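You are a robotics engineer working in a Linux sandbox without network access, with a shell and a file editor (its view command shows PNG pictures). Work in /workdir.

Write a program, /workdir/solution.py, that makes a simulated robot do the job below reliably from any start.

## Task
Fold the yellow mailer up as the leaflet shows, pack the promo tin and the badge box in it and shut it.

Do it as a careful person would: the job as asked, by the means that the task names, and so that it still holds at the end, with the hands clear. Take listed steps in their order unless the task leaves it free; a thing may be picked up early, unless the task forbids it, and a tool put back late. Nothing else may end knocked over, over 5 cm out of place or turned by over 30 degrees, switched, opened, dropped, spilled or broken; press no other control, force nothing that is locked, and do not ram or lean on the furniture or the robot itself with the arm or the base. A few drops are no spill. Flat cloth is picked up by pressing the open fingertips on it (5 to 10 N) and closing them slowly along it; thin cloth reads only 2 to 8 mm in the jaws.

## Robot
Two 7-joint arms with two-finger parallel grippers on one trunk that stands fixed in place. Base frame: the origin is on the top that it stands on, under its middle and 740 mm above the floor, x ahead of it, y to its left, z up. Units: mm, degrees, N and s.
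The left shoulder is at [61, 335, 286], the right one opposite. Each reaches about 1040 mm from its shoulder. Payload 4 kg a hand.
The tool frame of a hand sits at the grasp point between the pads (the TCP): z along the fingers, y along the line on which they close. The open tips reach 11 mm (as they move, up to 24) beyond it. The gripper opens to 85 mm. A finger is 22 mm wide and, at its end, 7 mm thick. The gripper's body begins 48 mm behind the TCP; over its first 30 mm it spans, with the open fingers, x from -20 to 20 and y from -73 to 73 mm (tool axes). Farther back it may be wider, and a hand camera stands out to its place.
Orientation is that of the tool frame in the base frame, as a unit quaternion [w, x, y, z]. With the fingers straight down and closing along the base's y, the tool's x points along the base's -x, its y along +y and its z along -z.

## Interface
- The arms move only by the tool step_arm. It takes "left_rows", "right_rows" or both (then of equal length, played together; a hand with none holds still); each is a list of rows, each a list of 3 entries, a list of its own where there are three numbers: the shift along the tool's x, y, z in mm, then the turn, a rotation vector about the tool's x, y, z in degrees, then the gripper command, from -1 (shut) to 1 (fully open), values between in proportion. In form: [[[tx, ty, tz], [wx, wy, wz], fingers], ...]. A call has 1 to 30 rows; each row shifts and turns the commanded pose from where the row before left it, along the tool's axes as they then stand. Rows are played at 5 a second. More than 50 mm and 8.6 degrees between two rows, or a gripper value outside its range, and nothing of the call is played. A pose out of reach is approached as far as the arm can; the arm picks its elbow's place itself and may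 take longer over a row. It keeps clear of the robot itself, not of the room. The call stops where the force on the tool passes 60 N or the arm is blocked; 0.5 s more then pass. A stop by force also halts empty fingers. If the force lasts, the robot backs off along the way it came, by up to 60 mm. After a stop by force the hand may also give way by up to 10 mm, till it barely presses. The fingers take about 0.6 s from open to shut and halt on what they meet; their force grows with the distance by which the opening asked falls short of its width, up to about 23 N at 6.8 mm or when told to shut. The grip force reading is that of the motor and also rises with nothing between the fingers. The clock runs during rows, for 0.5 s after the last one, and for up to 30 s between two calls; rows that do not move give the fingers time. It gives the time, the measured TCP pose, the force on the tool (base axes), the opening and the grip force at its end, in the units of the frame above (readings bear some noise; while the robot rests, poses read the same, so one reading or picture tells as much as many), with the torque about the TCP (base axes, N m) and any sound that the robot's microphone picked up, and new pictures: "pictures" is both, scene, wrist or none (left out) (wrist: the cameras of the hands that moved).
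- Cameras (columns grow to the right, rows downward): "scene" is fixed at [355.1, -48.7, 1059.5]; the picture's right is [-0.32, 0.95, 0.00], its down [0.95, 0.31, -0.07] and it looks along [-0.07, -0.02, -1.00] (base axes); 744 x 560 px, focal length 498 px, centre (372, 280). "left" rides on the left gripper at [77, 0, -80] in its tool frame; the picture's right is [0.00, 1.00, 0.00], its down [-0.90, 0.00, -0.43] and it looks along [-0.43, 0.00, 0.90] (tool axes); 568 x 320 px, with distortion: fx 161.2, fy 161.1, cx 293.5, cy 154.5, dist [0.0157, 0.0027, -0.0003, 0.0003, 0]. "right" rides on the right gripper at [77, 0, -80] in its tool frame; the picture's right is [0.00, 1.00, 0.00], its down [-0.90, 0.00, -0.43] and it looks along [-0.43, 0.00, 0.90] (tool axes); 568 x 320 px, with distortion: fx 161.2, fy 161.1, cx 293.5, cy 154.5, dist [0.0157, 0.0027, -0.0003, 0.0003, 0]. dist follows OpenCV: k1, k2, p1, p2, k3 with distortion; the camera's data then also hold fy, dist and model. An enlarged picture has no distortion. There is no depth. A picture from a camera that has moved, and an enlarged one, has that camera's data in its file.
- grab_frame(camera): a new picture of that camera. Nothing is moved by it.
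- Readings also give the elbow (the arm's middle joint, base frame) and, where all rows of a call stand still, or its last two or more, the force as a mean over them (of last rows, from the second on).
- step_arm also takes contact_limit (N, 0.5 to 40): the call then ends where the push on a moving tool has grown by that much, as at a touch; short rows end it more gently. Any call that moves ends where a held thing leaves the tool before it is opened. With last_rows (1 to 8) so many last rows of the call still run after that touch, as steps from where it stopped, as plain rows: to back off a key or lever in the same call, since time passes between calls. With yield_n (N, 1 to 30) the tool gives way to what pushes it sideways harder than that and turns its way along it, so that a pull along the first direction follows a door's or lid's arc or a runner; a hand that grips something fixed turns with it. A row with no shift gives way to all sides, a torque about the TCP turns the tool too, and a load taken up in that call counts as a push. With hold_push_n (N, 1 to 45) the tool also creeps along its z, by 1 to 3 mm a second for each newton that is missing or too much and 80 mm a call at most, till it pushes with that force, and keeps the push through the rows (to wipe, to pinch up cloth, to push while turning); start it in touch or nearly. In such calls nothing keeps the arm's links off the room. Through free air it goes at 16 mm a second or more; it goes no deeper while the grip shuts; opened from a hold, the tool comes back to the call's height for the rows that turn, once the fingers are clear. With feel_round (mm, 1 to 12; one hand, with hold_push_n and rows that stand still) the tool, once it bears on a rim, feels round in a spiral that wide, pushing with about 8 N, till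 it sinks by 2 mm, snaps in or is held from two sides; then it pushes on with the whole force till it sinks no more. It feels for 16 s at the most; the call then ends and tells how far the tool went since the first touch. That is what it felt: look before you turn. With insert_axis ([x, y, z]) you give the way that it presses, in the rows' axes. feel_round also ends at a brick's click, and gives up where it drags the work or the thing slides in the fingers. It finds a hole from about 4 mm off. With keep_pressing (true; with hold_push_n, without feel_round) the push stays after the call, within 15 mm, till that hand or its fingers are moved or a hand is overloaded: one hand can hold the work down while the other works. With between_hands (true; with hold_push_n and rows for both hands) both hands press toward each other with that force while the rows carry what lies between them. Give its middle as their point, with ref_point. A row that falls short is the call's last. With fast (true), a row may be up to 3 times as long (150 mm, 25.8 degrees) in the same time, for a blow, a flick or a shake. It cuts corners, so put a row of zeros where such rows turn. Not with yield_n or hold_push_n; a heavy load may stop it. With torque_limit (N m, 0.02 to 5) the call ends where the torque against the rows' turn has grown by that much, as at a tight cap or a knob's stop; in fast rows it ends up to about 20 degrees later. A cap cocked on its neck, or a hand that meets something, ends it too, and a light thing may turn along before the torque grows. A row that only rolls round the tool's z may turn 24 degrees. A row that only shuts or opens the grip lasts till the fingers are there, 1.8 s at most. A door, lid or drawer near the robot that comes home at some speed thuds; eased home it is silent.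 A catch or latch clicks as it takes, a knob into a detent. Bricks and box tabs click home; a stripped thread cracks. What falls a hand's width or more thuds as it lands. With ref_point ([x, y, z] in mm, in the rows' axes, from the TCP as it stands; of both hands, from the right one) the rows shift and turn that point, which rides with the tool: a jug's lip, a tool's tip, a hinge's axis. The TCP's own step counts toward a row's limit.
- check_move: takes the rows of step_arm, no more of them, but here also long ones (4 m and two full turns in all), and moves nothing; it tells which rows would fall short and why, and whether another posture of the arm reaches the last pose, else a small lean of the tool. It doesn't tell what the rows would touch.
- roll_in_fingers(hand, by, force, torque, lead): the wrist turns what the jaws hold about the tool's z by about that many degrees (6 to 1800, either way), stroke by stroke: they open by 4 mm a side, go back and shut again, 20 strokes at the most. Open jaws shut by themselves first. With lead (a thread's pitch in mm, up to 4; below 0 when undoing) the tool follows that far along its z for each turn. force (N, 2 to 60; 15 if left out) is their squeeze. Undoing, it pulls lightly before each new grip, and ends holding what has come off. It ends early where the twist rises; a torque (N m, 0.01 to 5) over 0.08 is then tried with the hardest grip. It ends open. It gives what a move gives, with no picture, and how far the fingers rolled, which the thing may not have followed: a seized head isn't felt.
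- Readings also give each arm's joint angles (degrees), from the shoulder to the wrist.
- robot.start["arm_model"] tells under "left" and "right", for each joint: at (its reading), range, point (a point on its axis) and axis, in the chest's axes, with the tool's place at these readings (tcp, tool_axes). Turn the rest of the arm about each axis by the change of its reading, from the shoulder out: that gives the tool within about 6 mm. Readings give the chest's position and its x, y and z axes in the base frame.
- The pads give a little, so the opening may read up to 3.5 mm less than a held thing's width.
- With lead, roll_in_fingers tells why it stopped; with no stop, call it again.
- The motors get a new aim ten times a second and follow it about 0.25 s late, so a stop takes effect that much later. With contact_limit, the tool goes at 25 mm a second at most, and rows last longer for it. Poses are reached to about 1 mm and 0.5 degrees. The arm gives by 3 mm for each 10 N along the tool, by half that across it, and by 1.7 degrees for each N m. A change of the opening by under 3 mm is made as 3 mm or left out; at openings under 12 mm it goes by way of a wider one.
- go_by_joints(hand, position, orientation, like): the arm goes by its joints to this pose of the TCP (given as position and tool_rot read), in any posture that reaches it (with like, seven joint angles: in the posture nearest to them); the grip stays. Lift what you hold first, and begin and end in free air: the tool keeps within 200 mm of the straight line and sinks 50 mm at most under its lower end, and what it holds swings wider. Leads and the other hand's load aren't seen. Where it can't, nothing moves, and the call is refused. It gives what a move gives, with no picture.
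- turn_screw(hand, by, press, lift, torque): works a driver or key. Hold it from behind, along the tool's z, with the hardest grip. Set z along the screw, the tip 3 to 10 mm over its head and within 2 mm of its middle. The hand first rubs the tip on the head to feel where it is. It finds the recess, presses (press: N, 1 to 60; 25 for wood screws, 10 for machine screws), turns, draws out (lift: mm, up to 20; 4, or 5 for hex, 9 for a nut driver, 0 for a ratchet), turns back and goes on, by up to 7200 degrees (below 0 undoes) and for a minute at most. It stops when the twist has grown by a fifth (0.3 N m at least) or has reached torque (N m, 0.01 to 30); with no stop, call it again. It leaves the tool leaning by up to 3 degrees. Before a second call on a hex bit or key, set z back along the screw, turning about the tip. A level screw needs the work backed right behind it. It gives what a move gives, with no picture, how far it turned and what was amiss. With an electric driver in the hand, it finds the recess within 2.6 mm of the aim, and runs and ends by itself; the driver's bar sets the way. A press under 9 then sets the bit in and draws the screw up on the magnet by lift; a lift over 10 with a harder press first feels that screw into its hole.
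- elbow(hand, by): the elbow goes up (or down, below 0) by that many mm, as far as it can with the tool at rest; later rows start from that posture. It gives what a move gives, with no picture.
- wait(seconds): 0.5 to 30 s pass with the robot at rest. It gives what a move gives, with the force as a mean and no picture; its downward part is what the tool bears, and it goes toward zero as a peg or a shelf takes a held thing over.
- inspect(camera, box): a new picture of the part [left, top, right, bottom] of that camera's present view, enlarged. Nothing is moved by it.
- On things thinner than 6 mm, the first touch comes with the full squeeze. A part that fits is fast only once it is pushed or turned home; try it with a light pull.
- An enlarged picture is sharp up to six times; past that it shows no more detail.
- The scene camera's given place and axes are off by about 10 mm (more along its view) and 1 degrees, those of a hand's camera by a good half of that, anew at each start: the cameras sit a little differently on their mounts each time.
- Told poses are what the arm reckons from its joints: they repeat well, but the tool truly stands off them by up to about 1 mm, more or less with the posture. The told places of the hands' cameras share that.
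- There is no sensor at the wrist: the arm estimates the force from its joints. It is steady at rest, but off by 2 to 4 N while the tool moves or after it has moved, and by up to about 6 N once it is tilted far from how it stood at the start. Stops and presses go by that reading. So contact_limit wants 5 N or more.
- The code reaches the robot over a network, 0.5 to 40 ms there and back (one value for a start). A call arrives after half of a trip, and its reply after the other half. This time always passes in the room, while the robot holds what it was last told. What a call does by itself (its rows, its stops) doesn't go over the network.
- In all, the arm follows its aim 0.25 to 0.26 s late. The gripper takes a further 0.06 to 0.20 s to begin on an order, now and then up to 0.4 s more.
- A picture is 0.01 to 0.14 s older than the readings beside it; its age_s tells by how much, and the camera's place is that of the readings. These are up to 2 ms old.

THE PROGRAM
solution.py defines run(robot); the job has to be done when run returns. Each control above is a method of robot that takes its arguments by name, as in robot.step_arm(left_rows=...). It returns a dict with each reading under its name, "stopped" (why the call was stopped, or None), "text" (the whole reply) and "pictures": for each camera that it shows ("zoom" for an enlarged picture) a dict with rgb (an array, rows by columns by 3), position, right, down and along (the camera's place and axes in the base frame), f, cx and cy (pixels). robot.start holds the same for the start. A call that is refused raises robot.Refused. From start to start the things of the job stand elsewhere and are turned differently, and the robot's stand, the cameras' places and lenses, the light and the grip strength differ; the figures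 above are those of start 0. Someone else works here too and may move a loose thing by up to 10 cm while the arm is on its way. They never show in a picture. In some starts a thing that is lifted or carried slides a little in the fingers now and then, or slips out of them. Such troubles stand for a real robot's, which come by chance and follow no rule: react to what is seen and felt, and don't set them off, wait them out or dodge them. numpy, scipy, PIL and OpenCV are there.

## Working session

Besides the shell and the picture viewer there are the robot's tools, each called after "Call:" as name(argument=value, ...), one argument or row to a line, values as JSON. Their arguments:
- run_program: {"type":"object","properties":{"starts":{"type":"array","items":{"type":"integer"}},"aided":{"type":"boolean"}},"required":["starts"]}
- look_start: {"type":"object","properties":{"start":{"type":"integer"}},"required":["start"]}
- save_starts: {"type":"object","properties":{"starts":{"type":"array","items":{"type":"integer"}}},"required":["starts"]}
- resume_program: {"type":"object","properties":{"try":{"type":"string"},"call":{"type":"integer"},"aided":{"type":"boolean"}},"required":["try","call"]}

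Start 0 reads:
t: 0.0
left_position: [441.2, 129.3, 304.0]
left_tool_rot: [0.001, 0.001, 1.0, 0.0]
left_wrist_force: [0.0, 0.0, 0.0]
left_moment: [0.0, 0.0, 0.0]
left_width: 85.2
left_finger_force: 0.0
left_joint angles: [6.5, 19.9, -29.9, 85.6, 10.1, 77.1, 142.9]
left_elbow: [199.9, 320.1, 681.9]
right_position: [542.9, -389.3, 254.1]
right_tool_rot: [0.001, 0.001, 1.0, 0.0]
right_wrist_force: [0.0, 0.0, 0.0]
right_moment: [0.0, 0.0, 0.0]
right_width: 85.2
right_finger_force: 0.2
right_joint angles: [23.9, 32.5, 52.1, 83.2, -25.9, 76.7, -150.5]
right_elbow: [273.9, -244.0, 637.9]
chest position: [0.1, -0.1, 285.9]
chest axes: [[1.0, -0.0002, 0.0], [0.0002, 1.0, 0.0], [0.0, 0.0, 1.0]]
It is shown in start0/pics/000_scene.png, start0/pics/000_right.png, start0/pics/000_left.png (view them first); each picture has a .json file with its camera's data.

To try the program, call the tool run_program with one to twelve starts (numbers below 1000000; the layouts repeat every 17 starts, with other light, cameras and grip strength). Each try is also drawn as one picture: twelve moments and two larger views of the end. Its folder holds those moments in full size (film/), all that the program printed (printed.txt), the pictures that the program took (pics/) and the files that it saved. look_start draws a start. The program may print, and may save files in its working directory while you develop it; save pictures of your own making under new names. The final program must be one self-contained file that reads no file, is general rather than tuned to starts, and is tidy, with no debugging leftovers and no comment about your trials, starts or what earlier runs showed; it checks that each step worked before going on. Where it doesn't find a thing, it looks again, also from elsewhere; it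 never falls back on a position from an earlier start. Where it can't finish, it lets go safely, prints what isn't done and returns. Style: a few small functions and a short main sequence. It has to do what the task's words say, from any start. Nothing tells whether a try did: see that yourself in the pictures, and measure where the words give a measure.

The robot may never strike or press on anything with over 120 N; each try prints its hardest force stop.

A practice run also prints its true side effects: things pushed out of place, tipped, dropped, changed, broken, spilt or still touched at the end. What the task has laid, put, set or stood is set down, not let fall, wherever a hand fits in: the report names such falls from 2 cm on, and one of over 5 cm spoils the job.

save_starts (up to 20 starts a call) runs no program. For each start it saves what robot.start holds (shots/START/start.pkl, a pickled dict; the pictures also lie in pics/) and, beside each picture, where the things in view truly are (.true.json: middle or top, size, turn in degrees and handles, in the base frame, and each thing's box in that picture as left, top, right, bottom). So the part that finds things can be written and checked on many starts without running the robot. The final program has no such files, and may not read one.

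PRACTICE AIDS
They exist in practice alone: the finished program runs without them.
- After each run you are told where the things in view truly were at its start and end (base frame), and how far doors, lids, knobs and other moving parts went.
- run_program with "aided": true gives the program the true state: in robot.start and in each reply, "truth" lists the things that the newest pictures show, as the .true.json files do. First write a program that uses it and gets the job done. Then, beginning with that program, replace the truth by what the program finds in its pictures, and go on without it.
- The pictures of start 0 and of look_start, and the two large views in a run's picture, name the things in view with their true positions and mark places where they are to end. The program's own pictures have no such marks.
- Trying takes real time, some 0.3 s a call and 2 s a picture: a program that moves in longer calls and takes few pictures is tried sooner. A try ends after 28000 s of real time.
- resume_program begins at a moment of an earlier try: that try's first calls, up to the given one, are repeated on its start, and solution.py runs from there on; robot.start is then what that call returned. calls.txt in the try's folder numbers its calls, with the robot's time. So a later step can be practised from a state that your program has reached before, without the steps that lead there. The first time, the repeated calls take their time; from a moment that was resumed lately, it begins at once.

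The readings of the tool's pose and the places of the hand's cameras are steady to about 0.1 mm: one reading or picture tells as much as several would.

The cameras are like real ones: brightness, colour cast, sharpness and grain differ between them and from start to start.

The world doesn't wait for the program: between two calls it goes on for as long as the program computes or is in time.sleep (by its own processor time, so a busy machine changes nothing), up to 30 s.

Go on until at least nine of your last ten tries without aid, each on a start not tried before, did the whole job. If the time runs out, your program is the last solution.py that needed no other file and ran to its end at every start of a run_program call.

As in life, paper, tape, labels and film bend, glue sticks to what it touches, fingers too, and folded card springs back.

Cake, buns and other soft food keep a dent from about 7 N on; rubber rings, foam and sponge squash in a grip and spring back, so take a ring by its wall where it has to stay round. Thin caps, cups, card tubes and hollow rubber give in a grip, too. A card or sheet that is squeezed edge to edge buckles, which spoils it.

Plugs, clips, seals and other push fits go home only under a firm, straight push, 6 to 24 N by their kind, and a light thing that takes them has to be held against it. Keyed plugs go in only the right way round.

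```bash
cd /workdir; ls -laR . | head -50; for f in start0/pics/*.json; do echo $f; cat $f; echo; done; nproc; free -g
```

```text
.:
total 16
drwxr-xr-x  4 agent agent 4096 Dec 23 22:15 .
drwxr-xr-x 22 root  root  4096 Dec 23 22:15 ..
drwxr-xr-x  2 agent agent 4096 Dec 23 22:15 pics
drwxr-xr-x  3 agent agent 4096 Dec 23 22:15 start0

./pics:
total 8
drwxr-xr-x 2 agent agent 4096 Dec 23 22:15 .
drwxr-xr-x 4 agent agent 4096 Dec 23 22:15 ..

./start0:
total 12
drwxr-xr-x 3 agent agent 4096 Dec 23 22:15 .
drwxr-xr-x 4 agent agent 4096 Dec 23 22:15 ..
drwxr-xr-x 2 agent agent 4096 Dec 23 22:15 pics

./start0/pics:
total 1096
drwxr-xr-x 2 agent agent   4096 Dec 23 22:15 .
drwxr-xr-x 3 agent agent   4096 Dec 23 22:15 ..
-rw-r--r-- 1 agent agent    272 Jan  1  1970 000_left.json
-rw-r--r-- 1 agent agent 270345 Jan  1  1970 000_left.png
-rw-r--r-- 1 agent agent    271 Jan  1  1970 000_right.json
-rw-r--r-- 1 agent agent 197883 Jan  1  1970 000_right.png
-rw-r--r-- 1 agent agent    196 Jan  1  1970 000_scene.json
-rw-r--r-- 1 agent agent 622901 Jan  1  1970 000_scene.png
start0/pics/000_left.json
{"position": [363.4, 129.8, 383.5], "right": [0.0016, 1.0, -0.0005], "down": [0.9017, -0.0012, 0.4323], "along": [0.4323, -0.0011, -0.9017], "f": 161.2, "cx": 293.5, "cy": 154.5, "fy": 161.1, "dist": [0.0157, 0.0027, -0.0003, 0.0003, 0], "model": "radial", "age_s": 0.097}
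start0/pics/000_right.json
{"position": [465.8, -389.5, 332.9], "right": [0.0025, 1.0, -0.0002], "down": [0.9016, -0.0022, 0.4326], "along": [0.4326, -0.0012, -0.9016], "f": 161.2, "cx": 293.5, "cy": 154.5, "fy": 161.1, "dist": [0.0157, 0.0027, -0.0003, 0.0003, 0], "model": "radial", "age_s": 0.1}
start0/pics/000_scene.json
{"position": [355.1, -48.7, 1059.5], "right": [-0.3156, 0.9489, 0.0], "down": [0.9466, 0.3149, -0.0695], "along": [-0.0659, -0.0219, -0.9976], "f": 497.5, "cx": 372.0, "cy": 280.0, "age_s": 0.102}
2
               total        used        free      shared  buff/cache   available
Mem:               3           0           3           0           0           3
Swap:              0           0           0
```

View /workdir/start0/pics/000_scene.png

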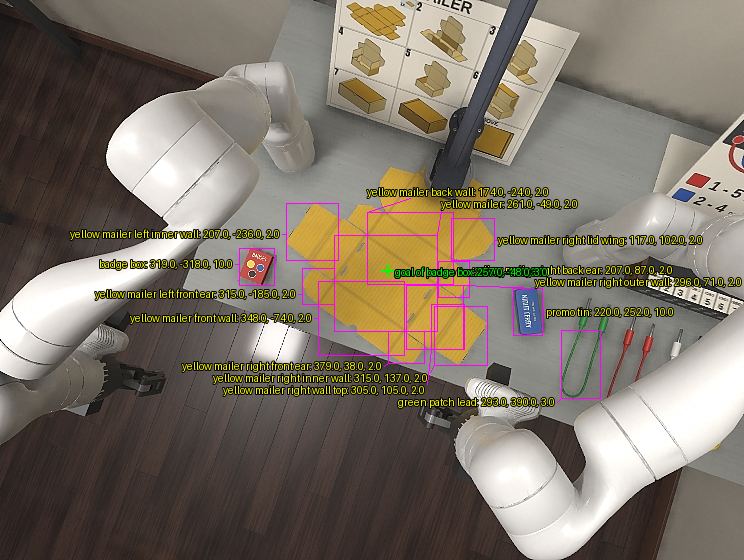

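View /workdir/start0/pics/000_right.png

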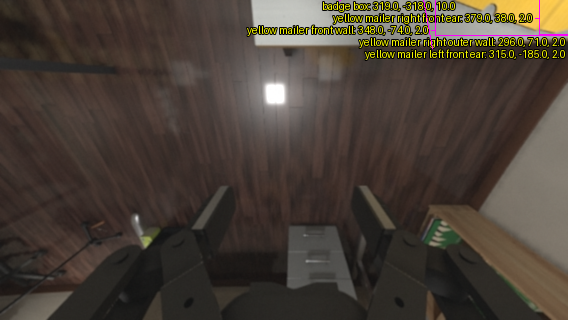

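View /workdir/start0/pics/000_left.png

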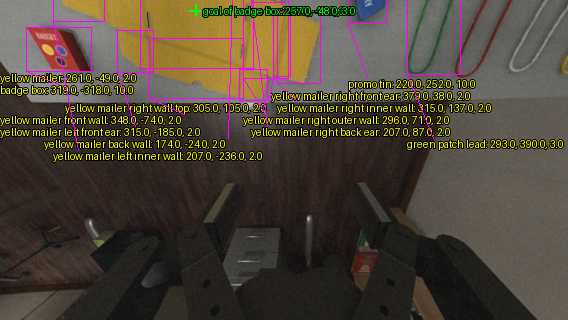

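Call:
save_starts(
  starts=[0,1,2,3,4,5,6,7,8,9,10,11,12,13,14,15,16],
)

```text
shots/0: start.pkl, pics/000_scene.true.json, pics/000_right.true.json, pics/000_left.true.json
shots/1: start.pkl, pics/000_scene.true.json, pics/000_right.true.json, pics/000_left.true.json
shots/2: start.pkl, pics/000_scene.true.json, pics/000_right.true.json, pics/000_left.true.json
shots/3: start.pkl, pics/000_scene.true.json, pics/000_right.true.json, pics/000_left.true.json
shots/4: start.pkl, pics/000_scene.true.json, pics/000_right.true.json, pics/000_left.true.json
shots/5: start.pkl, pics/000_scene.true.json, pics/000_right.true.json, pics/000_left.true.json
shots/6: start.pkl, pics/000_scene.true.json, pics/000_right.true.json, pics/000_left.true.json
shots/7: start.pkl, pics/000_scene.true.json, pics/000_right.true.json, pics/000_left.true.json
shots/8: start.pkl, pics/000_scene.true.json, pics/000_right.true.json, pics/000_left.true.json
shots/9: start.pkl, pics/000_scene.true.json, pics/000_right.true.json, pics/000_left.true.json
shots/10: start.pkl, pics/000_scene.true.json, pics/000_right.true.json, pics/000_left.true.json
shots/11: start.pkl, pics/000_scene.true.json, pics/000_right.true.json, pics/000_left.true.json
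shots/12: start.pkl, pics/000_scene.true.json, pics/000_right.true.json, pics/000_left.true.json
shots/13: start.pkl, pics/000_scene.true.json, pics/000_right.true.json, pics/000_left.true.json
shots/14: start.pkl, pics/000_scene.true.json, pics/000_right.true.json, pics/000_left.true.json
shots/15: start.pkl, pics/000_scene.true.json, pics/000_right.true.json, pics/000_left.true.json
shots/16: start.pkl, pics/000_scene.true.json, pics/000_right.true.json, pics/000_left.true.json
```

```bash
cd /workdir; ls shots/0/pics; cat shots/0/pics/000_scene.true.json | python3 -m json.tool --compact; python3 -c "
import pickle
s=pickle.load(open('shots/0/start.pkl','rb'))
for k,v in s.items():
    if k=='pictures': print(k,{c:list(p.keys()) for c,p in v.items()})
    else: print(k,v)
"; python3 -V; pip list 2>/dev/null
```

```text
000_left.json
000_left.png
000_left.true.json
000_right.json
000_right.png
000_right.true.json
000_scene.json
000_scene.png
000_scene.true.json
{"time_s":0.0,"things":[{"name":"yellow mailer","centre":[261.0,-49.0,2.0],"size":[186.0,118.0,3.0],"yaw":74.0,"tilt":0,"foot_top_z":[0.0,3.0],"box":[334,235,437,331]},{"name":"promo tin","centre":[220.0,252.0,10.0],"size":[46.0,96.0,19.0],"yaw":-65.0,"tilt":0,"foot_top_z":[0.0,19.0],"box":[513,288,542,335]},{"name":"yellow mailer inside","top":[257.0,-48.0,3.0],"size":[142.0,91.0],"yaw":74.0},{"name":"badge box","centre":[319.0,-318.0,10.0],"size":[50.0,64.0,20.0],"yaw":88.0,"tilt":0,"foot_top_z":[0.0,20.0],"box":[239,248,274,285]},{"name":"yellow mailer right front ear","centre":[379.0,38.0,2.0],"handles":[[381.0,59.0,2.0]],"moves":"turns","axis":[0.96,-0.28,0.0],"pivot":[374.0,12.0,2.0],"now":-0.0,"shut_open":[90.0,0.0],"box":[388,331,424,363]},{"name":"yellow mailer right inner wall","centre":[315.0,137.0,2.0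],"handles":[[321.0,160.0,2.0]],"moves":"turns","axis":[0.96,-0.28,0.0],"pivot":[306.0,108.0,2.0],"now":0.0,"shut_open":[90.0,0.0],"box":[434,306,487,365]},{"name":"yellow mailer right wall top","centre":[305.0,105.0,2.0],"moves":"turns","axis":[0.96,-0.28,0.0],"pivot":[304.0,101.0,2.0],"now":0.0,"shut_open":[90.0,0.0],"box":[431,304,464,349]},{"name":"yellow mailer right outer wall","centre":[296.0,71.0,2.0],"moves":"turns","axis":[0.96,-0.28,0.0],"pivot":[287.0,41.0,2.0],"now":-0.0,"shut_open":[90.0,0.0],"box":[406,285,463,349]},{"name":"yellow mailer front wall","centre":[348.0,-74.0,2.0],"moves":"turns","axis":[-0.28,-0.96,0.0],"pivot":[318.0,-65.0,2.0],"now":0.0,"shut_open":[90.0,0.0],"box":[318,281,404,355]},{"name":"yellow mailer right back ear","centre":[207.0,87.0,2.0],"handles":[[217.0,106.0,2.0]],"moves":"turns","axis":[0.96,-0.28,0.0],"pivot":[198.0,63.0,2.0],"now":0.0,"shut_open":[90.0,0.0],"box":[438,261,469,297]},{"name":"yellow mailer left front ear","centre":[315.0,-185.0,2.0],"handles":[[305.0,-204.0,2.0]],"moves":"turns","axis":[-0.96,0.28,0.0],"pivot":[324.0,-161.0,2.0],"now":-0.0,"shut_open":[90.0,0.0],"box":[302,268,334,304]},{"name":"green patch lead","centre":[293.0,390.0,3.0],"corners":[[354.0,375.0,2.0],[354.0,405.0,2.0],[220.0,411.0,7.0],[220.0,369.0,7.0]],"top_z":7.0,"box":[561,330,600,398]},{"name":"yellow mailer back wall","centre":[174.0,-24.0,2.0],"moves":"turns","axis":[0.28,0.96,0.0],"pivot":[204.0,-33.0,2.0],"now":-0.0,"shut_open":[90.0,0.0],"box":[367,212,453,284]},{"name":"yellow mailer right lid wing","centre":[117.0,102.0,2.0],"handles":[[112.0,127.0,2.0]],"moves":"turns","axis":[0.96,-0.28,0.0],"pivot":[113.0,79.0,2.0],"now":0.0,"shut_open":[90.0,0.0],"box":[451,218,494,260]},{"name":"yellow mailer left inner wall","centre":[207.0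,-236.0,2.0],"handles":[[201.0,-258.0,2.0]],"moves":"turns","axis":[-0.96,0.28,0.0],"pivot":[216.0,-206.0,2.0],"now":0.0,"shut_open":[90.0,0.0],"box":[286,203,338,260]}]}
stopped None
text t: 0.0
left_position: [441.2, 129.3, 304.0]
left_tool_rot: [0.001, 0.001, 1.0, 0.0]
left_wrist_force: [0.0, 0.0, 0.0]
left_moment: [0.0, 0.0, 0.0]
left_width: 85.2
left_finger_force: 0.0
left_joint angles: [6.5, 19.9, -29.9, 85.6, 10.1, 77.1, 142.9]
left_elbow: [199.9, 320.1, 681.9]
right_position: [542.9, -389.3, 254.1]
right_tool_rot: [0.001, 0.001, 1.0, 0.0]
right_wrist_force: [0.0, 0.0, 0.0]
right_moment: [0.0, 0.0, 0.0]
right_width: 85.2
right_finger_force: 0.2
right_joint angles: [23.9, 32.5, 52.1, 83.2, -25.9, 76.7, -150.5]
right_elbow: [273.9, -244.0, 637.9]
chest position: [0.1, -0.1, 285.9]
chest axes: [[1.0, -0.0002, 0.0], [0.0002, 1.0, 0.0], [0.0, 0.0, 1.0]]
t 0.0
left_position [441.2, 129.3, 304.0]
left_tool_rot [0.001, 0.001, 1.0, 0.0]
left_wrist_force [0.0, 0.0, 0.0]
left_moment [0.0, 0.0, 0.0]
left_width 85.2
left_finger_force 0.0
left_joint angles [6.5, 19.9, -29.9, 85.6, 10.1, 77.1, 142.9]
left_elbow [199.9, 320.1, 681.9]
right_position [542.9, -389.3, 254.1]
right_tool_rot [0.001, 0.001, 1.0, 0.0]
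right_wrist_force [0.0, 0.0, 0.0]
right_moment [0.0, 0.0, 0.0]
right_width 85.2
right_finger_force 0.2
right_joint angles [23.9, 32.5, 52.1, 83.2, -25.9, 76.7, -150.5]
right_elbow [273.9, -244.0, 637.9]
chest position [0.1, -0.1, 285.9]
chest axes [[1.0, -0.0002, 0.0], [0.0002, 1.0, 0.0], [0.0, 0.0, 1.0]]
pictures {'scene': ['position', 'right', 'down', 'along', 'f', 'cx', 'cy', 'age_s', 'rgb'], 'right': ['position', 'right', 'down', 'along', 'f', 'cx', 'cy', 'fy', 'dist', 'model', 'age_s', 'rgb'], 'left': ['position', 'right', 'down', 'along', 'f', 'cx', 'cy', 'fy', 'dist', 'model', 'age_s', 'rgb']}
arm_model {'left': {'at': [6.52, 19.95, -29.91, 85.61, 10.1, 77.05, 142.86], 'range': [[-175.0, 175.0], [-126.0, 126.0], [-175.0, 175.0], [2.0, 145.0], [-175.0, 175.0], [-117.0, 117.0], [-175.0, 175.0]], 'point': [[60.0, 330.0, -128.3], [60.6, 335.3, 0.0], [132.6, 333.5, 197.8], [200.3, 320.2, 396.6], [358.6, 192.3, 351.3], [440.8, 129.8, 327.7], [441.0, 129.6, 160.2]], 'axis': [[0.0, 0.0, -1.0], [0.1135, 0.9935, 0.0], [0.3389, -0.0387, 0.94], [0.564, 0.808, -0.1701], [0.7767, -0.5891, -0.2228], [0.6044, 0.7967, 0.0008], [0.0016, -0.0001, -1.0]], 'slides': [False, False, False, False, False, False, False], 'tcp': [441.2, 129.6, 18.2], 'tool_axes': [[-1.0, 0.0008, -0.0016], [0.0008, 1.0, -0.0001], [0.0016, -0.0001, -1.0]]}, 'right': {'at': [23.94, 32.53, 52.08, 83.16, -25.9, 76.74, -150.47], 'range': [[-175.0, 175.0], [-126.0, 126.0], [-175.0, 175.0], [2.0, 145.0], [-175.0, 175.0], [-117.0, 117.0], [-175.0, 175.0]], 'point': [[60.0, -330.0, -128.3], [62.2, -334.9, 0.0], [168.2, -294.8, 177.4], [273.9, -243.6, 352.1], [452.6, -338.6, 301.9], [542.3, -389.4, 277.8], [542.8, -389.2, 110.3]], 'axis': [[0.0, 0.0, 1.0], [-0.4059, 0.9139, 0.0], [-0.4915, -0.2183, -0.8431], [0.3585,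 0.8316, -0.4243], [-0.8465, 0.4811, 0.2278], [0.4944, 0.8693, 0.0012], [-0.0019, -0.0002, 1.0]], 'slides': [False, False, False, False, False, False, False], 'tcp': [543.0, -389.2, -31.7], 'tool_axes': [[-1.0, 0.0017, -0.0019], [0.0017, 1.0, 0.0002], [0.0019, 0.0002, -1.0]]}}
Python 3.13.15
```

View /workdir/shots/0/pics/000_scene.png

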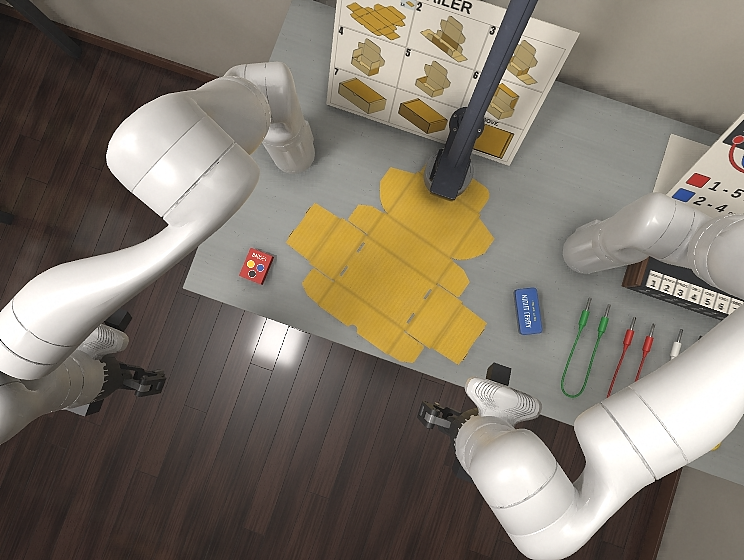

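```bash
cd /workdir; python3 -c "
from PIL import Image
for k,rng in enumerate([range(0,6),range(6,12),range(12,17)]):
    W=Image.new('RGB',(744*3,560*2))
    for j,i in enumerate(rng):
        W.paste(Image.open(f'shots/{i}/pics/000_scene.png'),((j%3)*744,(j//3)*560))
    W.save(f'pics/m{k}.png')
"
python3 - <<'E'
import json,pickle
for i in range(17):
    T={}
    for c in ['scene','left','right']:
        for t in json.load(open(f'shots/{i}/pics/000_{c}.true.json'))['things']: T[t['name']]=t
    s=pickle.load(open(f'shots/{i}/start.pkl','rb'))
    print(i,s['left_position'],s['right_position'],s['chest position'],s['pictures']['scene']['position'],s['pictures']['scene']['f'])
    for n,t in T.items():
        if 'size' in t or 'mailer' not in n: print('    ',n,t.get('centre',t.get('top')),t.get('size'),t.get('yaw'))
E
```

```text
0 [441.2, 129.3, 304.0] [542.9, -389.3, 254.1] [0.1, -0.1, 285.9] [ 355.1  -48.7 1059.5] 497.5
     yellow mailer [261.0, -49.0, 2.0] [186.0, 118.0, 3.0] 74.0
     promo tin [220.0, 252.0, 10.0] [46.0, 96.0, 19.0] -65.0
     yellow mailer inside [257.0, -48.0, 3.0] [142.0, 91.0] 74.0
     badge box [319.0, -318.0, 10.0] [50.0, 64.0, 20.0] 88.0
     green patch lead [293.0, 390.0, 3.0] None None
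1 [541.6, 44.3, 325.5] [520.3, -342.0, 240.9] [-0.1, 0.1, 285.7] [688.7 485.4 725.3] 658.0
     yellow mailer [256.0, -76.0, 2.0] [186.0, 118.0, 3.0] 85.0
     promo tin [302.0, 264.0, 10.0] [46.0, 96.0, 19.0] -86.0
     yellow mailer inside [252.0, -76.0, 3.0] [142.0, 91.0] 85.0
     badge box [233.0, -392.0, 10.0] [50.0, 64.0, 20.0] -118.0
2 [366.5, 83.9, 331.3] [456.8, -295.4, 340.1] [-0.0, 0.0, 285.7] [873.2 786.2 793. ] 769.3
     yellow mailer [219.0, -54.0, 2.0] [186.0, 118.0, 3.0] 86.0
     promo tin [182.0, 254.0, 10.0] [46.0, 96.0, 19.0] -111.0
     yellow mailer inside [215.0, -54.0, 3.0] [142.0, 91.0] 86.0
     badge box [271.0, -344.0, 10.0] [50.0, 64.0, 20.0] -126.0
3 [456.8, 50.3, 260.1] [521.0, -389.8, 292.2] [-0.2, 0.0, 285.8] [610.3 928.5 821.2] 769.3
     yellow mailer [228.0, -77.0, 2.0] [186.0, 118.0, 3.0] 103.0
     promo tin [152.0, 239.0, 10.0] [46.0, 96.0, 19.0] -137.0
     yellow mailer inside [224.0, -78.0, 3.0] [142.0, 91.0] 103.0
     badge box [205.0, -372.0, 10.0] [50.0, 64.0, 20.0] -47.0
4 [543.6, 0.5, 290.7] [438.1, -383.3, 334.3] [-0.2, -0.1, 285.8] [658.4 379.6 730.5] 769.3
     yellow mailer [285.0, -117.0, 2.0] [186.0, 118.0, 3.0] 117.0
     promo tin [145.0, 207.0, 10.0] [46.0, 96.0, 19.0] -63.0
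     yellow mailer inside [281.0, -119.0, 3.0] [142.0, 91.0] 117.0
     badge box [228.0, -387.0, 10.0] [50.0, 64.0, 20.0] -40.0
5 [439.0, 135.9, 334.4] [459.9, -290.2, 310.1] [0.0, 0.0, 285.6] [641.6 623.7 595.5] 766.7
     yellow mailer [248.0, -22.0, 2.0] [186.0, 118.0, 3.0] 120.0
     promo tin [170.0, 276.0, 10.0] [46.0, 96.0, 19.0] 146.0
     yellow mailer inside [244.0, -24.0, 3.0] [142.0, 91.0] 120.0
     badge box [253.0, -335.0, 10.0] [50.0, 64.0, 20.0] -91.0
     green patch lead [293.0, 390.0, 3.0] None None
6 [485.9, 243.5, 284.4] [427.9, -168.8, 280.3] [-0.1, -0.0, 285.7] [ 538.7 -611.8  644. ] 724.0
     yellow mailer [228.0, -3.0, 2.0] [186.0, 118.0, 3.0] 60.0
     promo tin [242.0, 349.0, 10.0] [46.0, 96.0, 19.0] 56.0
     yellow mailer inside [224.0, -1.0, 3.0] [142.0, 91.0] 60.0
     badge box [252.0, -270.0, 10.0] [50.0, 64.0, 20.0] -103.0
     green patch lead [243.0, 440.0, 3.0] None None
7 [539.8, 64.3, 337.0] [491.2, -355.7, 261.9] [0.1, 0.1, 286.0] [413.6  35.5 995.9] 672.3
     yellow mailer [266.0, -89.0, 2.0] [186.0, 118.0, 3.0] 76.0
     promo tin [197.0, 239.0, 10.0] [46.0, 96.0, 19.0] -144.0
     yellow mailer inside [262.0, -88.0, 3.0] [142.0, 91.0] 76.0
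     badge box [243.0, -353.0, 10.0] [50.0, 64.0, 20.0] -19.0
8 [542.7, 27.7, 327.9] [456.3, -550.7, 257.1] [-0.1, 0.1, 285.7] [590.4 499.5 674.2] 769.3
     yellow mailer [293.0, -102.0, 2.0] [186.0, 118.0, 3.0] 115.0
     promo tin [41.0, 164.0, 10.0] [46.0, 96.0, 19.0] 179.0
     yellow mailer inside [289.0, -103.0, 3.0] [142.0, 91.0] 115.0
     badge box [287.0, -382.0, 10.0] [50.0, 64.0, 20.0] 43.0
9 [447.7, 103.2, 310.6] [459.5, -290.6, 279.4] [0.1, -0.0, 285.8] [773.2 469.6 576.4] 723.5
     yellow mailer [297.0, -85.0, 2.0] [186.0, 118.0, 3.0] 108.0
     promo tin [273.0, 237.0, 10.0] [46.0, 96.0, 19.0] 92.0
     yellow mailer inside [293.0, -86.0, 3.0] [142.0, 91.0] 108.0
     badge box [195.0, -328.0, 10.0] [50.0, 64.0, 20.0] -4.0
10 [542.7, 17.7, 324.8] [382.3, -497.1, 313.1] [0.1, -0.1, 285.8] [ 396.1 -279.7 1015.4] 451.5
     yellow mailer [258.0, -135.0, 2.0] [186.0, 118.0, 3.0] 67.0
     promo tin [160.0, 232.0, 10.0] [46.0, 96.0, 19.0] -93.0
     yellow mailer inside [255.0, -133.0, 3.0] [142.0, 91.0] 67.0
     badge box [317.0, -385.0, 10.0] [50.0, 64.0, 20.0] 14.0
11 [543.3, 11.9, 294.9] [442.6, -316.1, 258.8] [0.1, 0.0, 285.9] [658.4 588.8 584. ] 705.9
     yellow mailer [212.0, -87.0, 2.0] [186.0, 118.0, 3.0] 120.0
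     promo tin [250.0, 265.0, 10.0] [46.0, 96.0, 19.0] 152.0
     yellow mailer inside [209.0, -89.0, 3.0] [142.0, 91.0] 120.0
     badge box [204.0, -335.0, 10.0] [50.0, 64.0, 20.0] -37.0
12 [374.5, 36.4, 277.2] [470.7, -346.7, 309.2] [0.1, 0.1, 285.9] [682.8 468.2 677.5] 682.5
     yellow mailer [269.0, -74.0, 2.0] [186.0, 118.0, 3.0] 109.0
     promo tin [254.0, 222.0, 10.0] [46.0, 96.0, 19.0] 139.0
     yellow mailer inside [266.0, -75.0, 3.0] [142.0, 91.0] 109.0
     badge box [270.0, -393.0, 10.0] [50.0, 64.0, 20.0] -25.0
13 [450.4, 92.2, 256.6] [454.4, -297.6, 335.7] [0.0, 0.1, 285.8] [537.8 640.3 610.6] 654.9
     yellow mailer [236.0, -40.0, 2.0] [186.0, 118.0, 3.0] 53.0
     promo tin [274.0, 258.0, 10.0] [46.0, 96.0, 19.0] -28.0
     yellow mailer inside [233.0, -37.0, 3.0] [142.0, 91.0] 53.0
     badge box [259.0, -360.0, 10.0] [50.0, 64.0, 20.0] 158.0
     green patch lead [293.0, 390.0, 3.0] None None
14 [459.2, 18.5, 241.8] [396.7, -372.2, 291.9] [-0.1, 0.0, 286.0] [929.8 603.9 912.7] 769.3
     yellow mailer [249.0, -79.0, 2.0] [186.0, 118.0, 3.0] 101.0
     promo tin [283.0, 221.0, 10.0] [46.0, 96.0, 19.0] 76.0
     yellow mailer inside [245.0, -80.0, 3.0] [142.0, 91.0] 101.0
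     badge box [229.0, -380.0, 10.0] [50.0, 64.0, 20.0] -125.0
15 [442.6, 125.3, 275.1] [486.5, -242.5, 320.4] [0.2, 0.1, 285.9] [516.5 526.9 817.1] 685.0
     yellow mailer [190.0, -41.0, 2.0] [186.0, 118.0, 3.0] 70.0
     promo tin [229.0, 286.0, 10.0] [46.0, 96.0, 19.0] 167.0
     yellow mailer inside [186.0, -40.0, 3.0] [142.0, 91.0] 70.0
     badge box [256.0, -267.0, 10.0] [50.0, 64.0, 20.0] 95.0
16 [452.2, 82.6, 275.2] [461.5, -287.4, 300.6] [0.0, -0.1, 285.7] [464.9 585.5 771.4] 573.4
     yellow mailer [259.0, -62.0, 2.0] [186.0, 118.0, 3.0] 126.0
     promo tin [272.0, 308.0, 10.0] [46.0, 96.0, 19.0] 71.0
     yellow mailer inside [256.0, -64.0, 3.0] [142.0, 91.0] 126.0
     badge box [172.0, -359.0, 10.0] [50.0, 64.0, 20.0] 147.0
```

View /workdir/pics/m0.png

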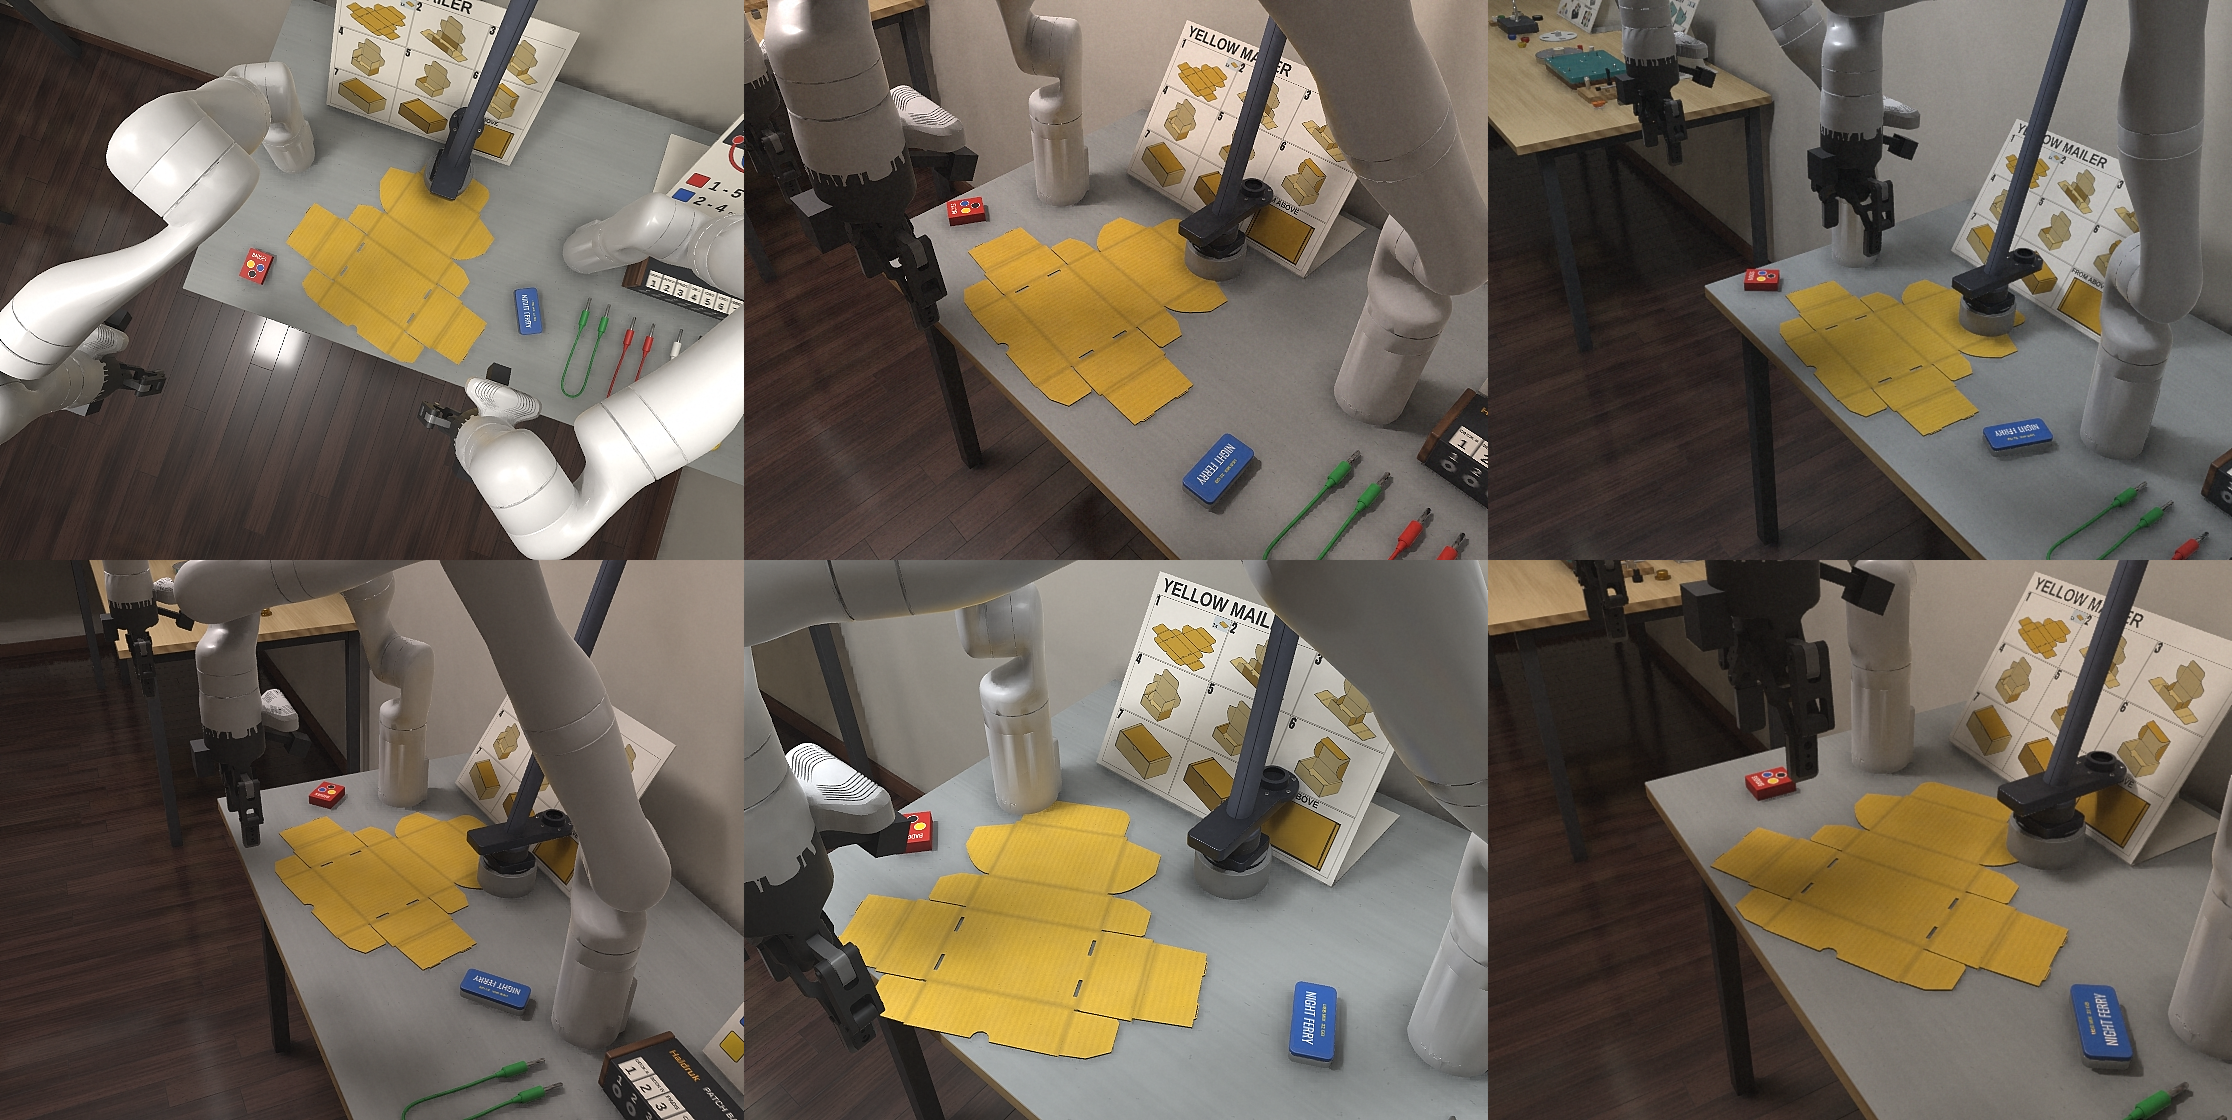

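View /workdir/pics/m1.png

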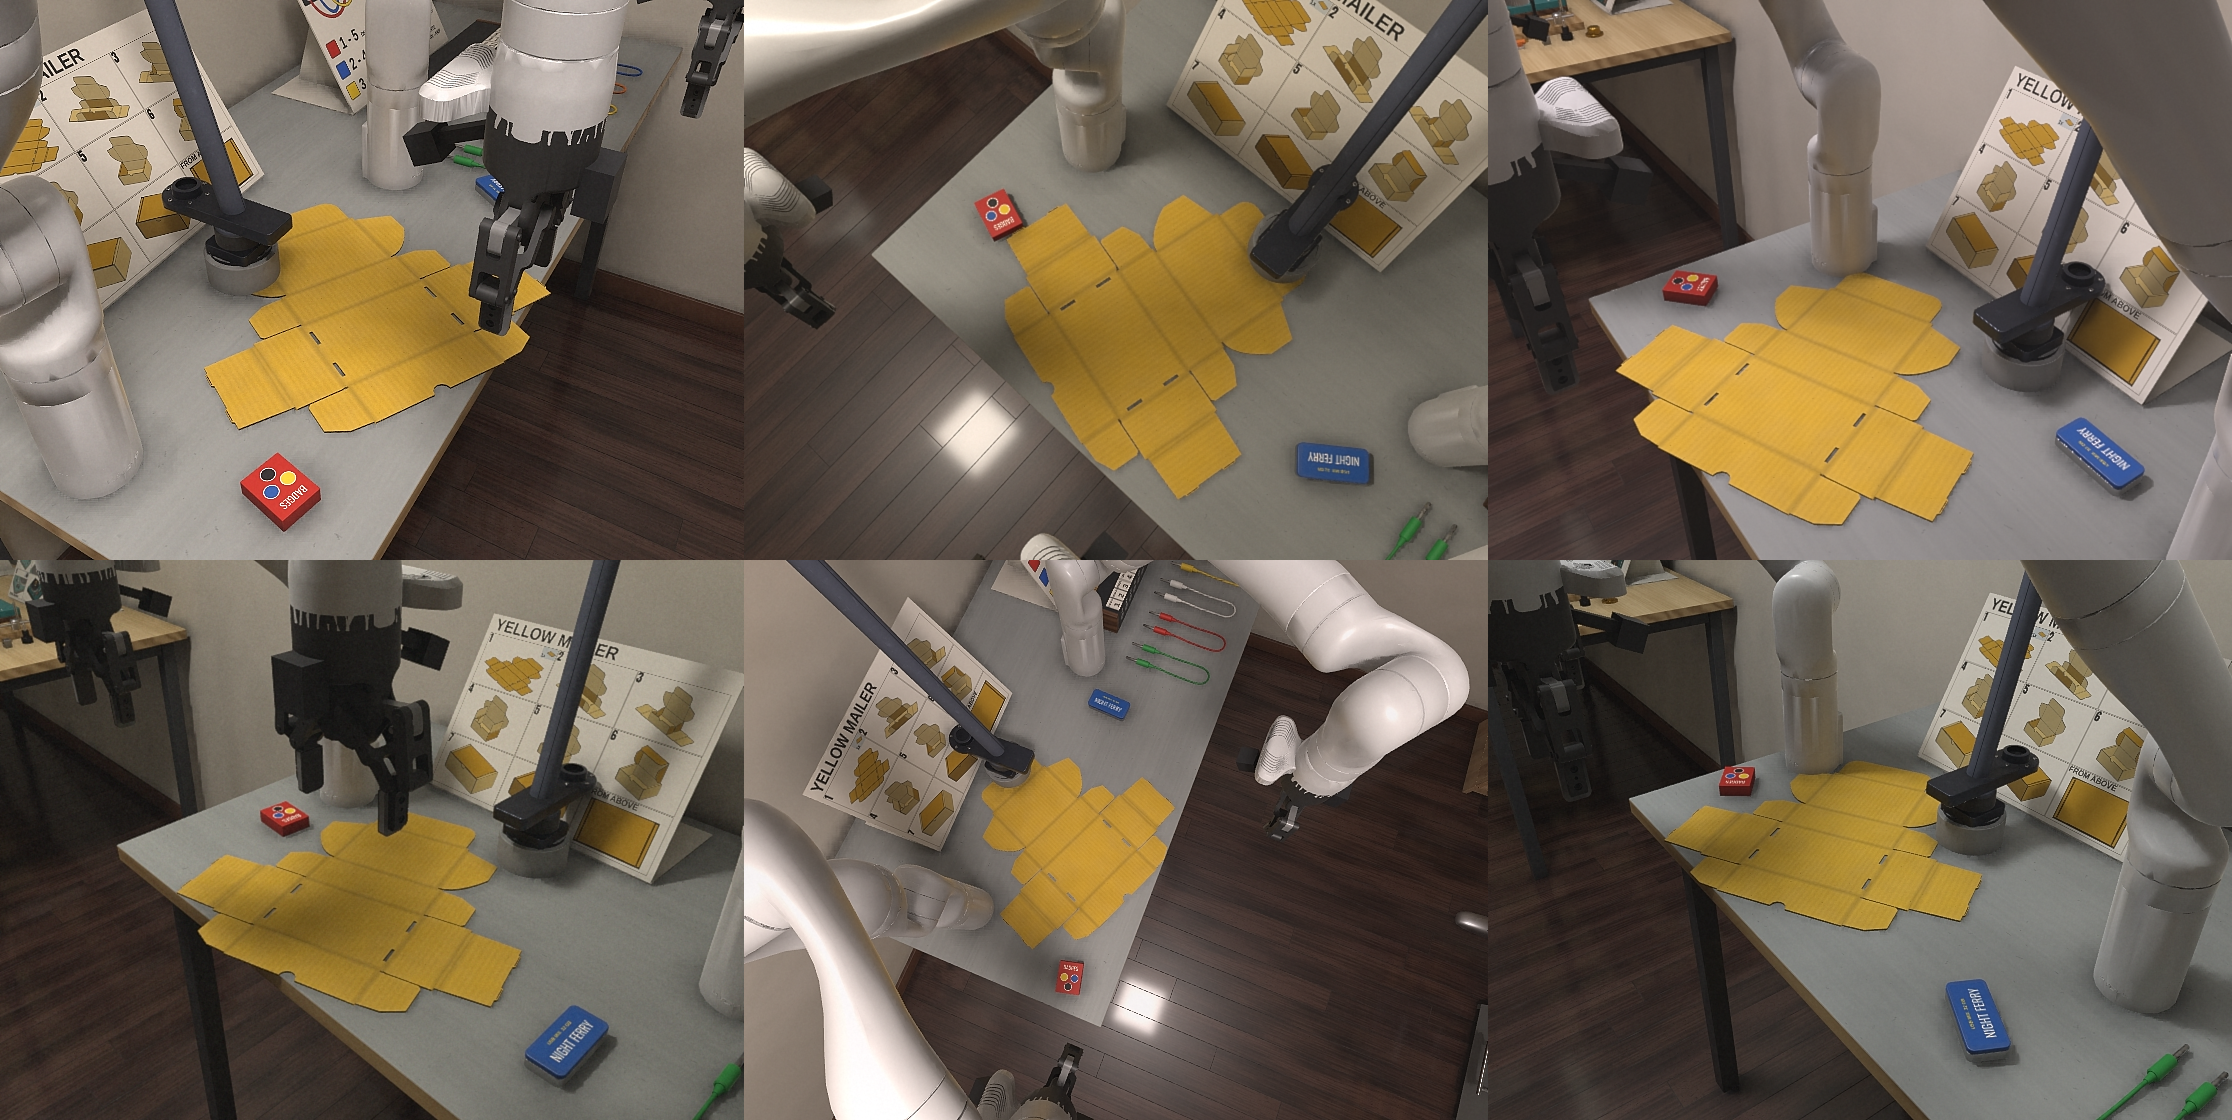

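View /workdir/pics/m2.png

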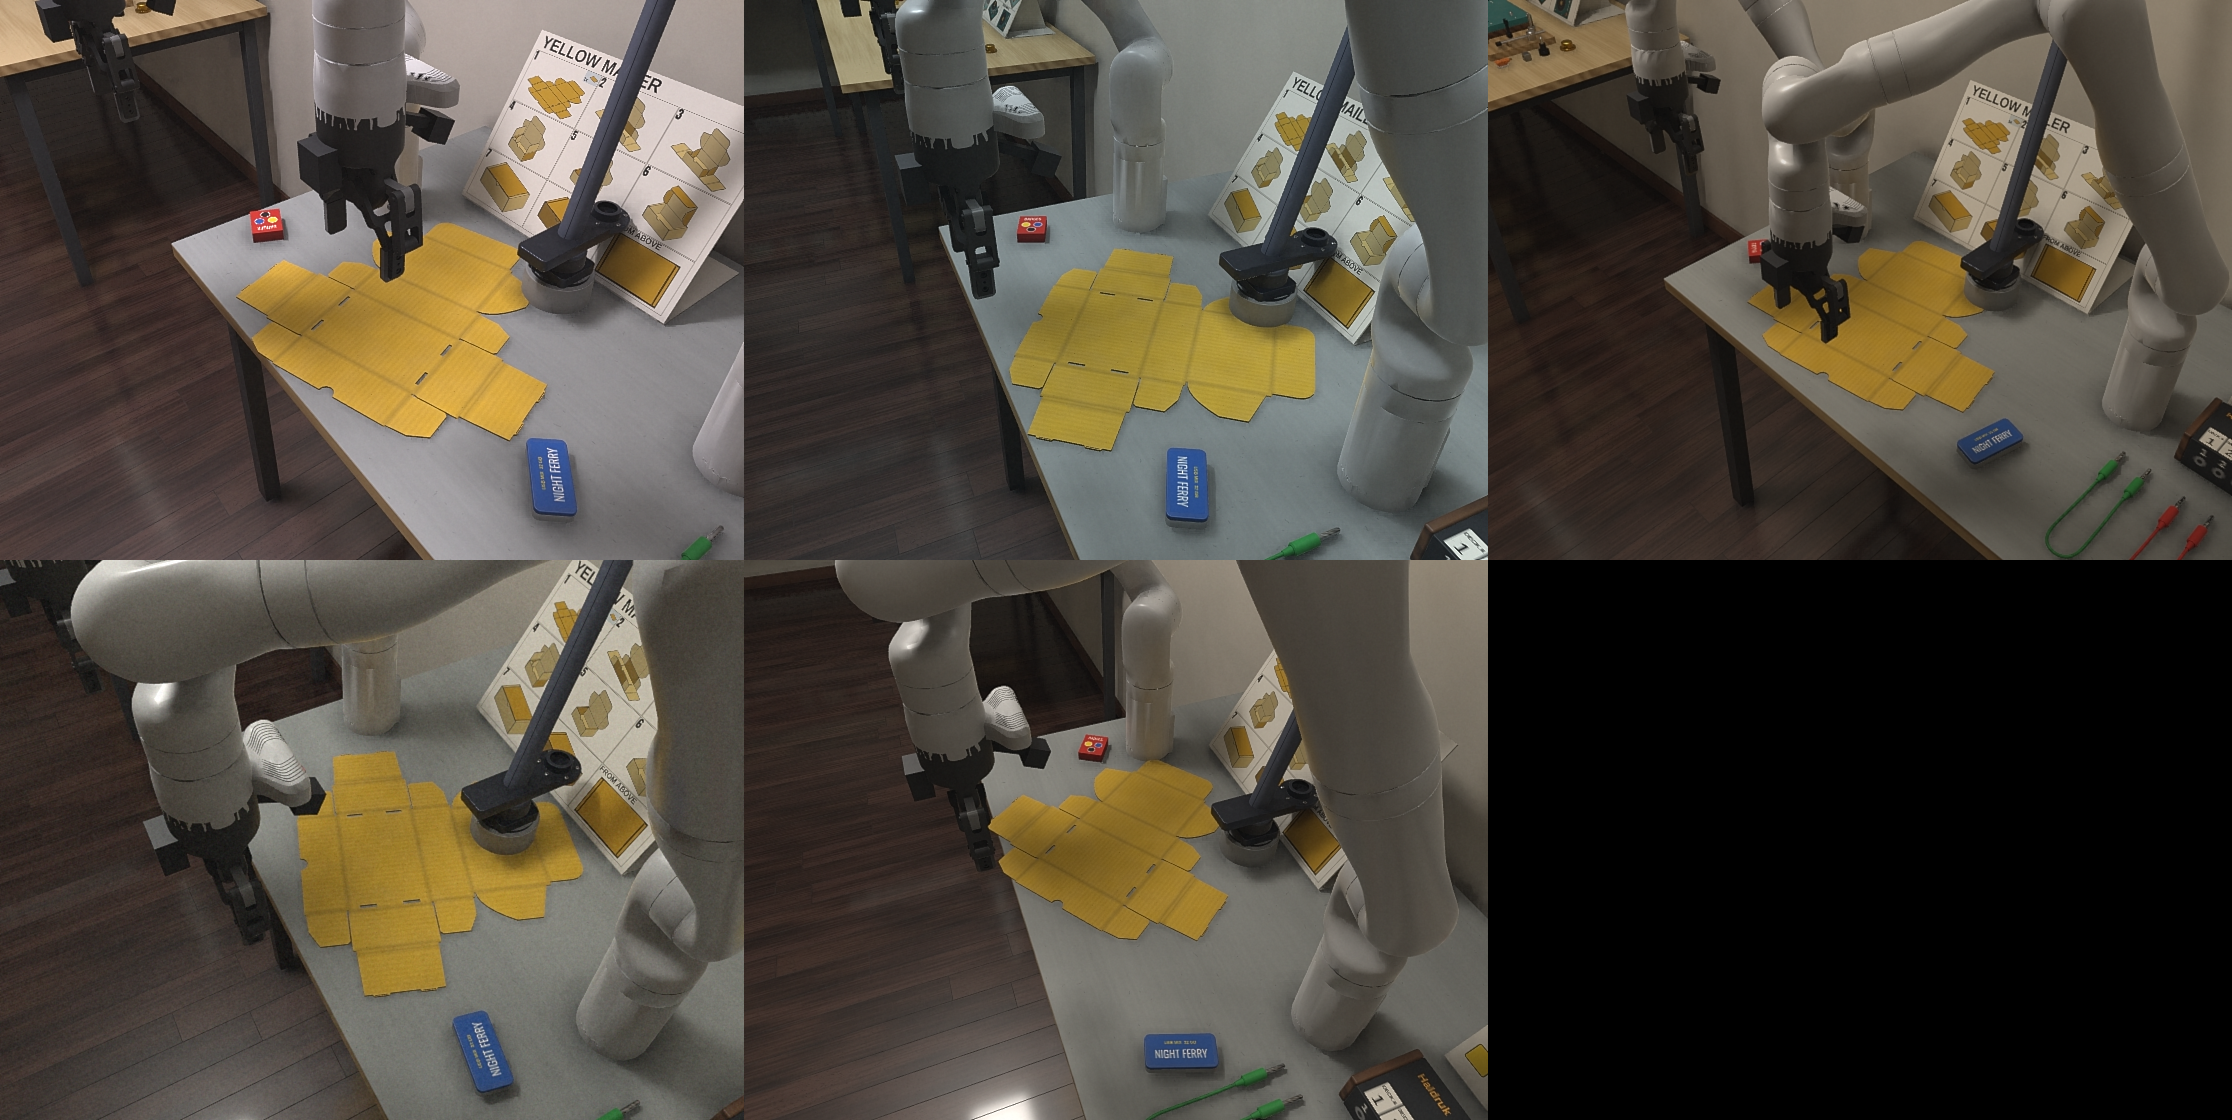

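```bash
cd /workdir; cat > solution.py <<'E'
import numpy as np
from PIL import Image
def run(robot):
    print([a for a in dir(robot) if not a.startswith('_')])
    s=robot.start
    for t in s.get('truth',[]): print(t)
    p=s['pictures']['scene']
    def px(P):
        d=np.array(P)-p['position']; z=d@np.array(p['along'])
        return p['cx']+p['f']*(d@np.array(p['right']))/z, p['cy']+p['f']*(d@np.array(p['down']))/z
    u,v=px([-130,-20,130])
    r=robot.inspect(camera='scene',box=[int(max(u-150,0)),int(max(v-150,0)),int(min(u+150,744)),int(v+150)])
    print(r['text'])
    for dx in (-60,60):
      for dy in (-60,60):
        r=robot.inspect(camera='scene',box=[int(max(u+dx-75,0)),int(max(v+dy-75,0)),int(min(u+dx+75,744)),int(v+dy+75)])
E
```

```text
(no output)
```

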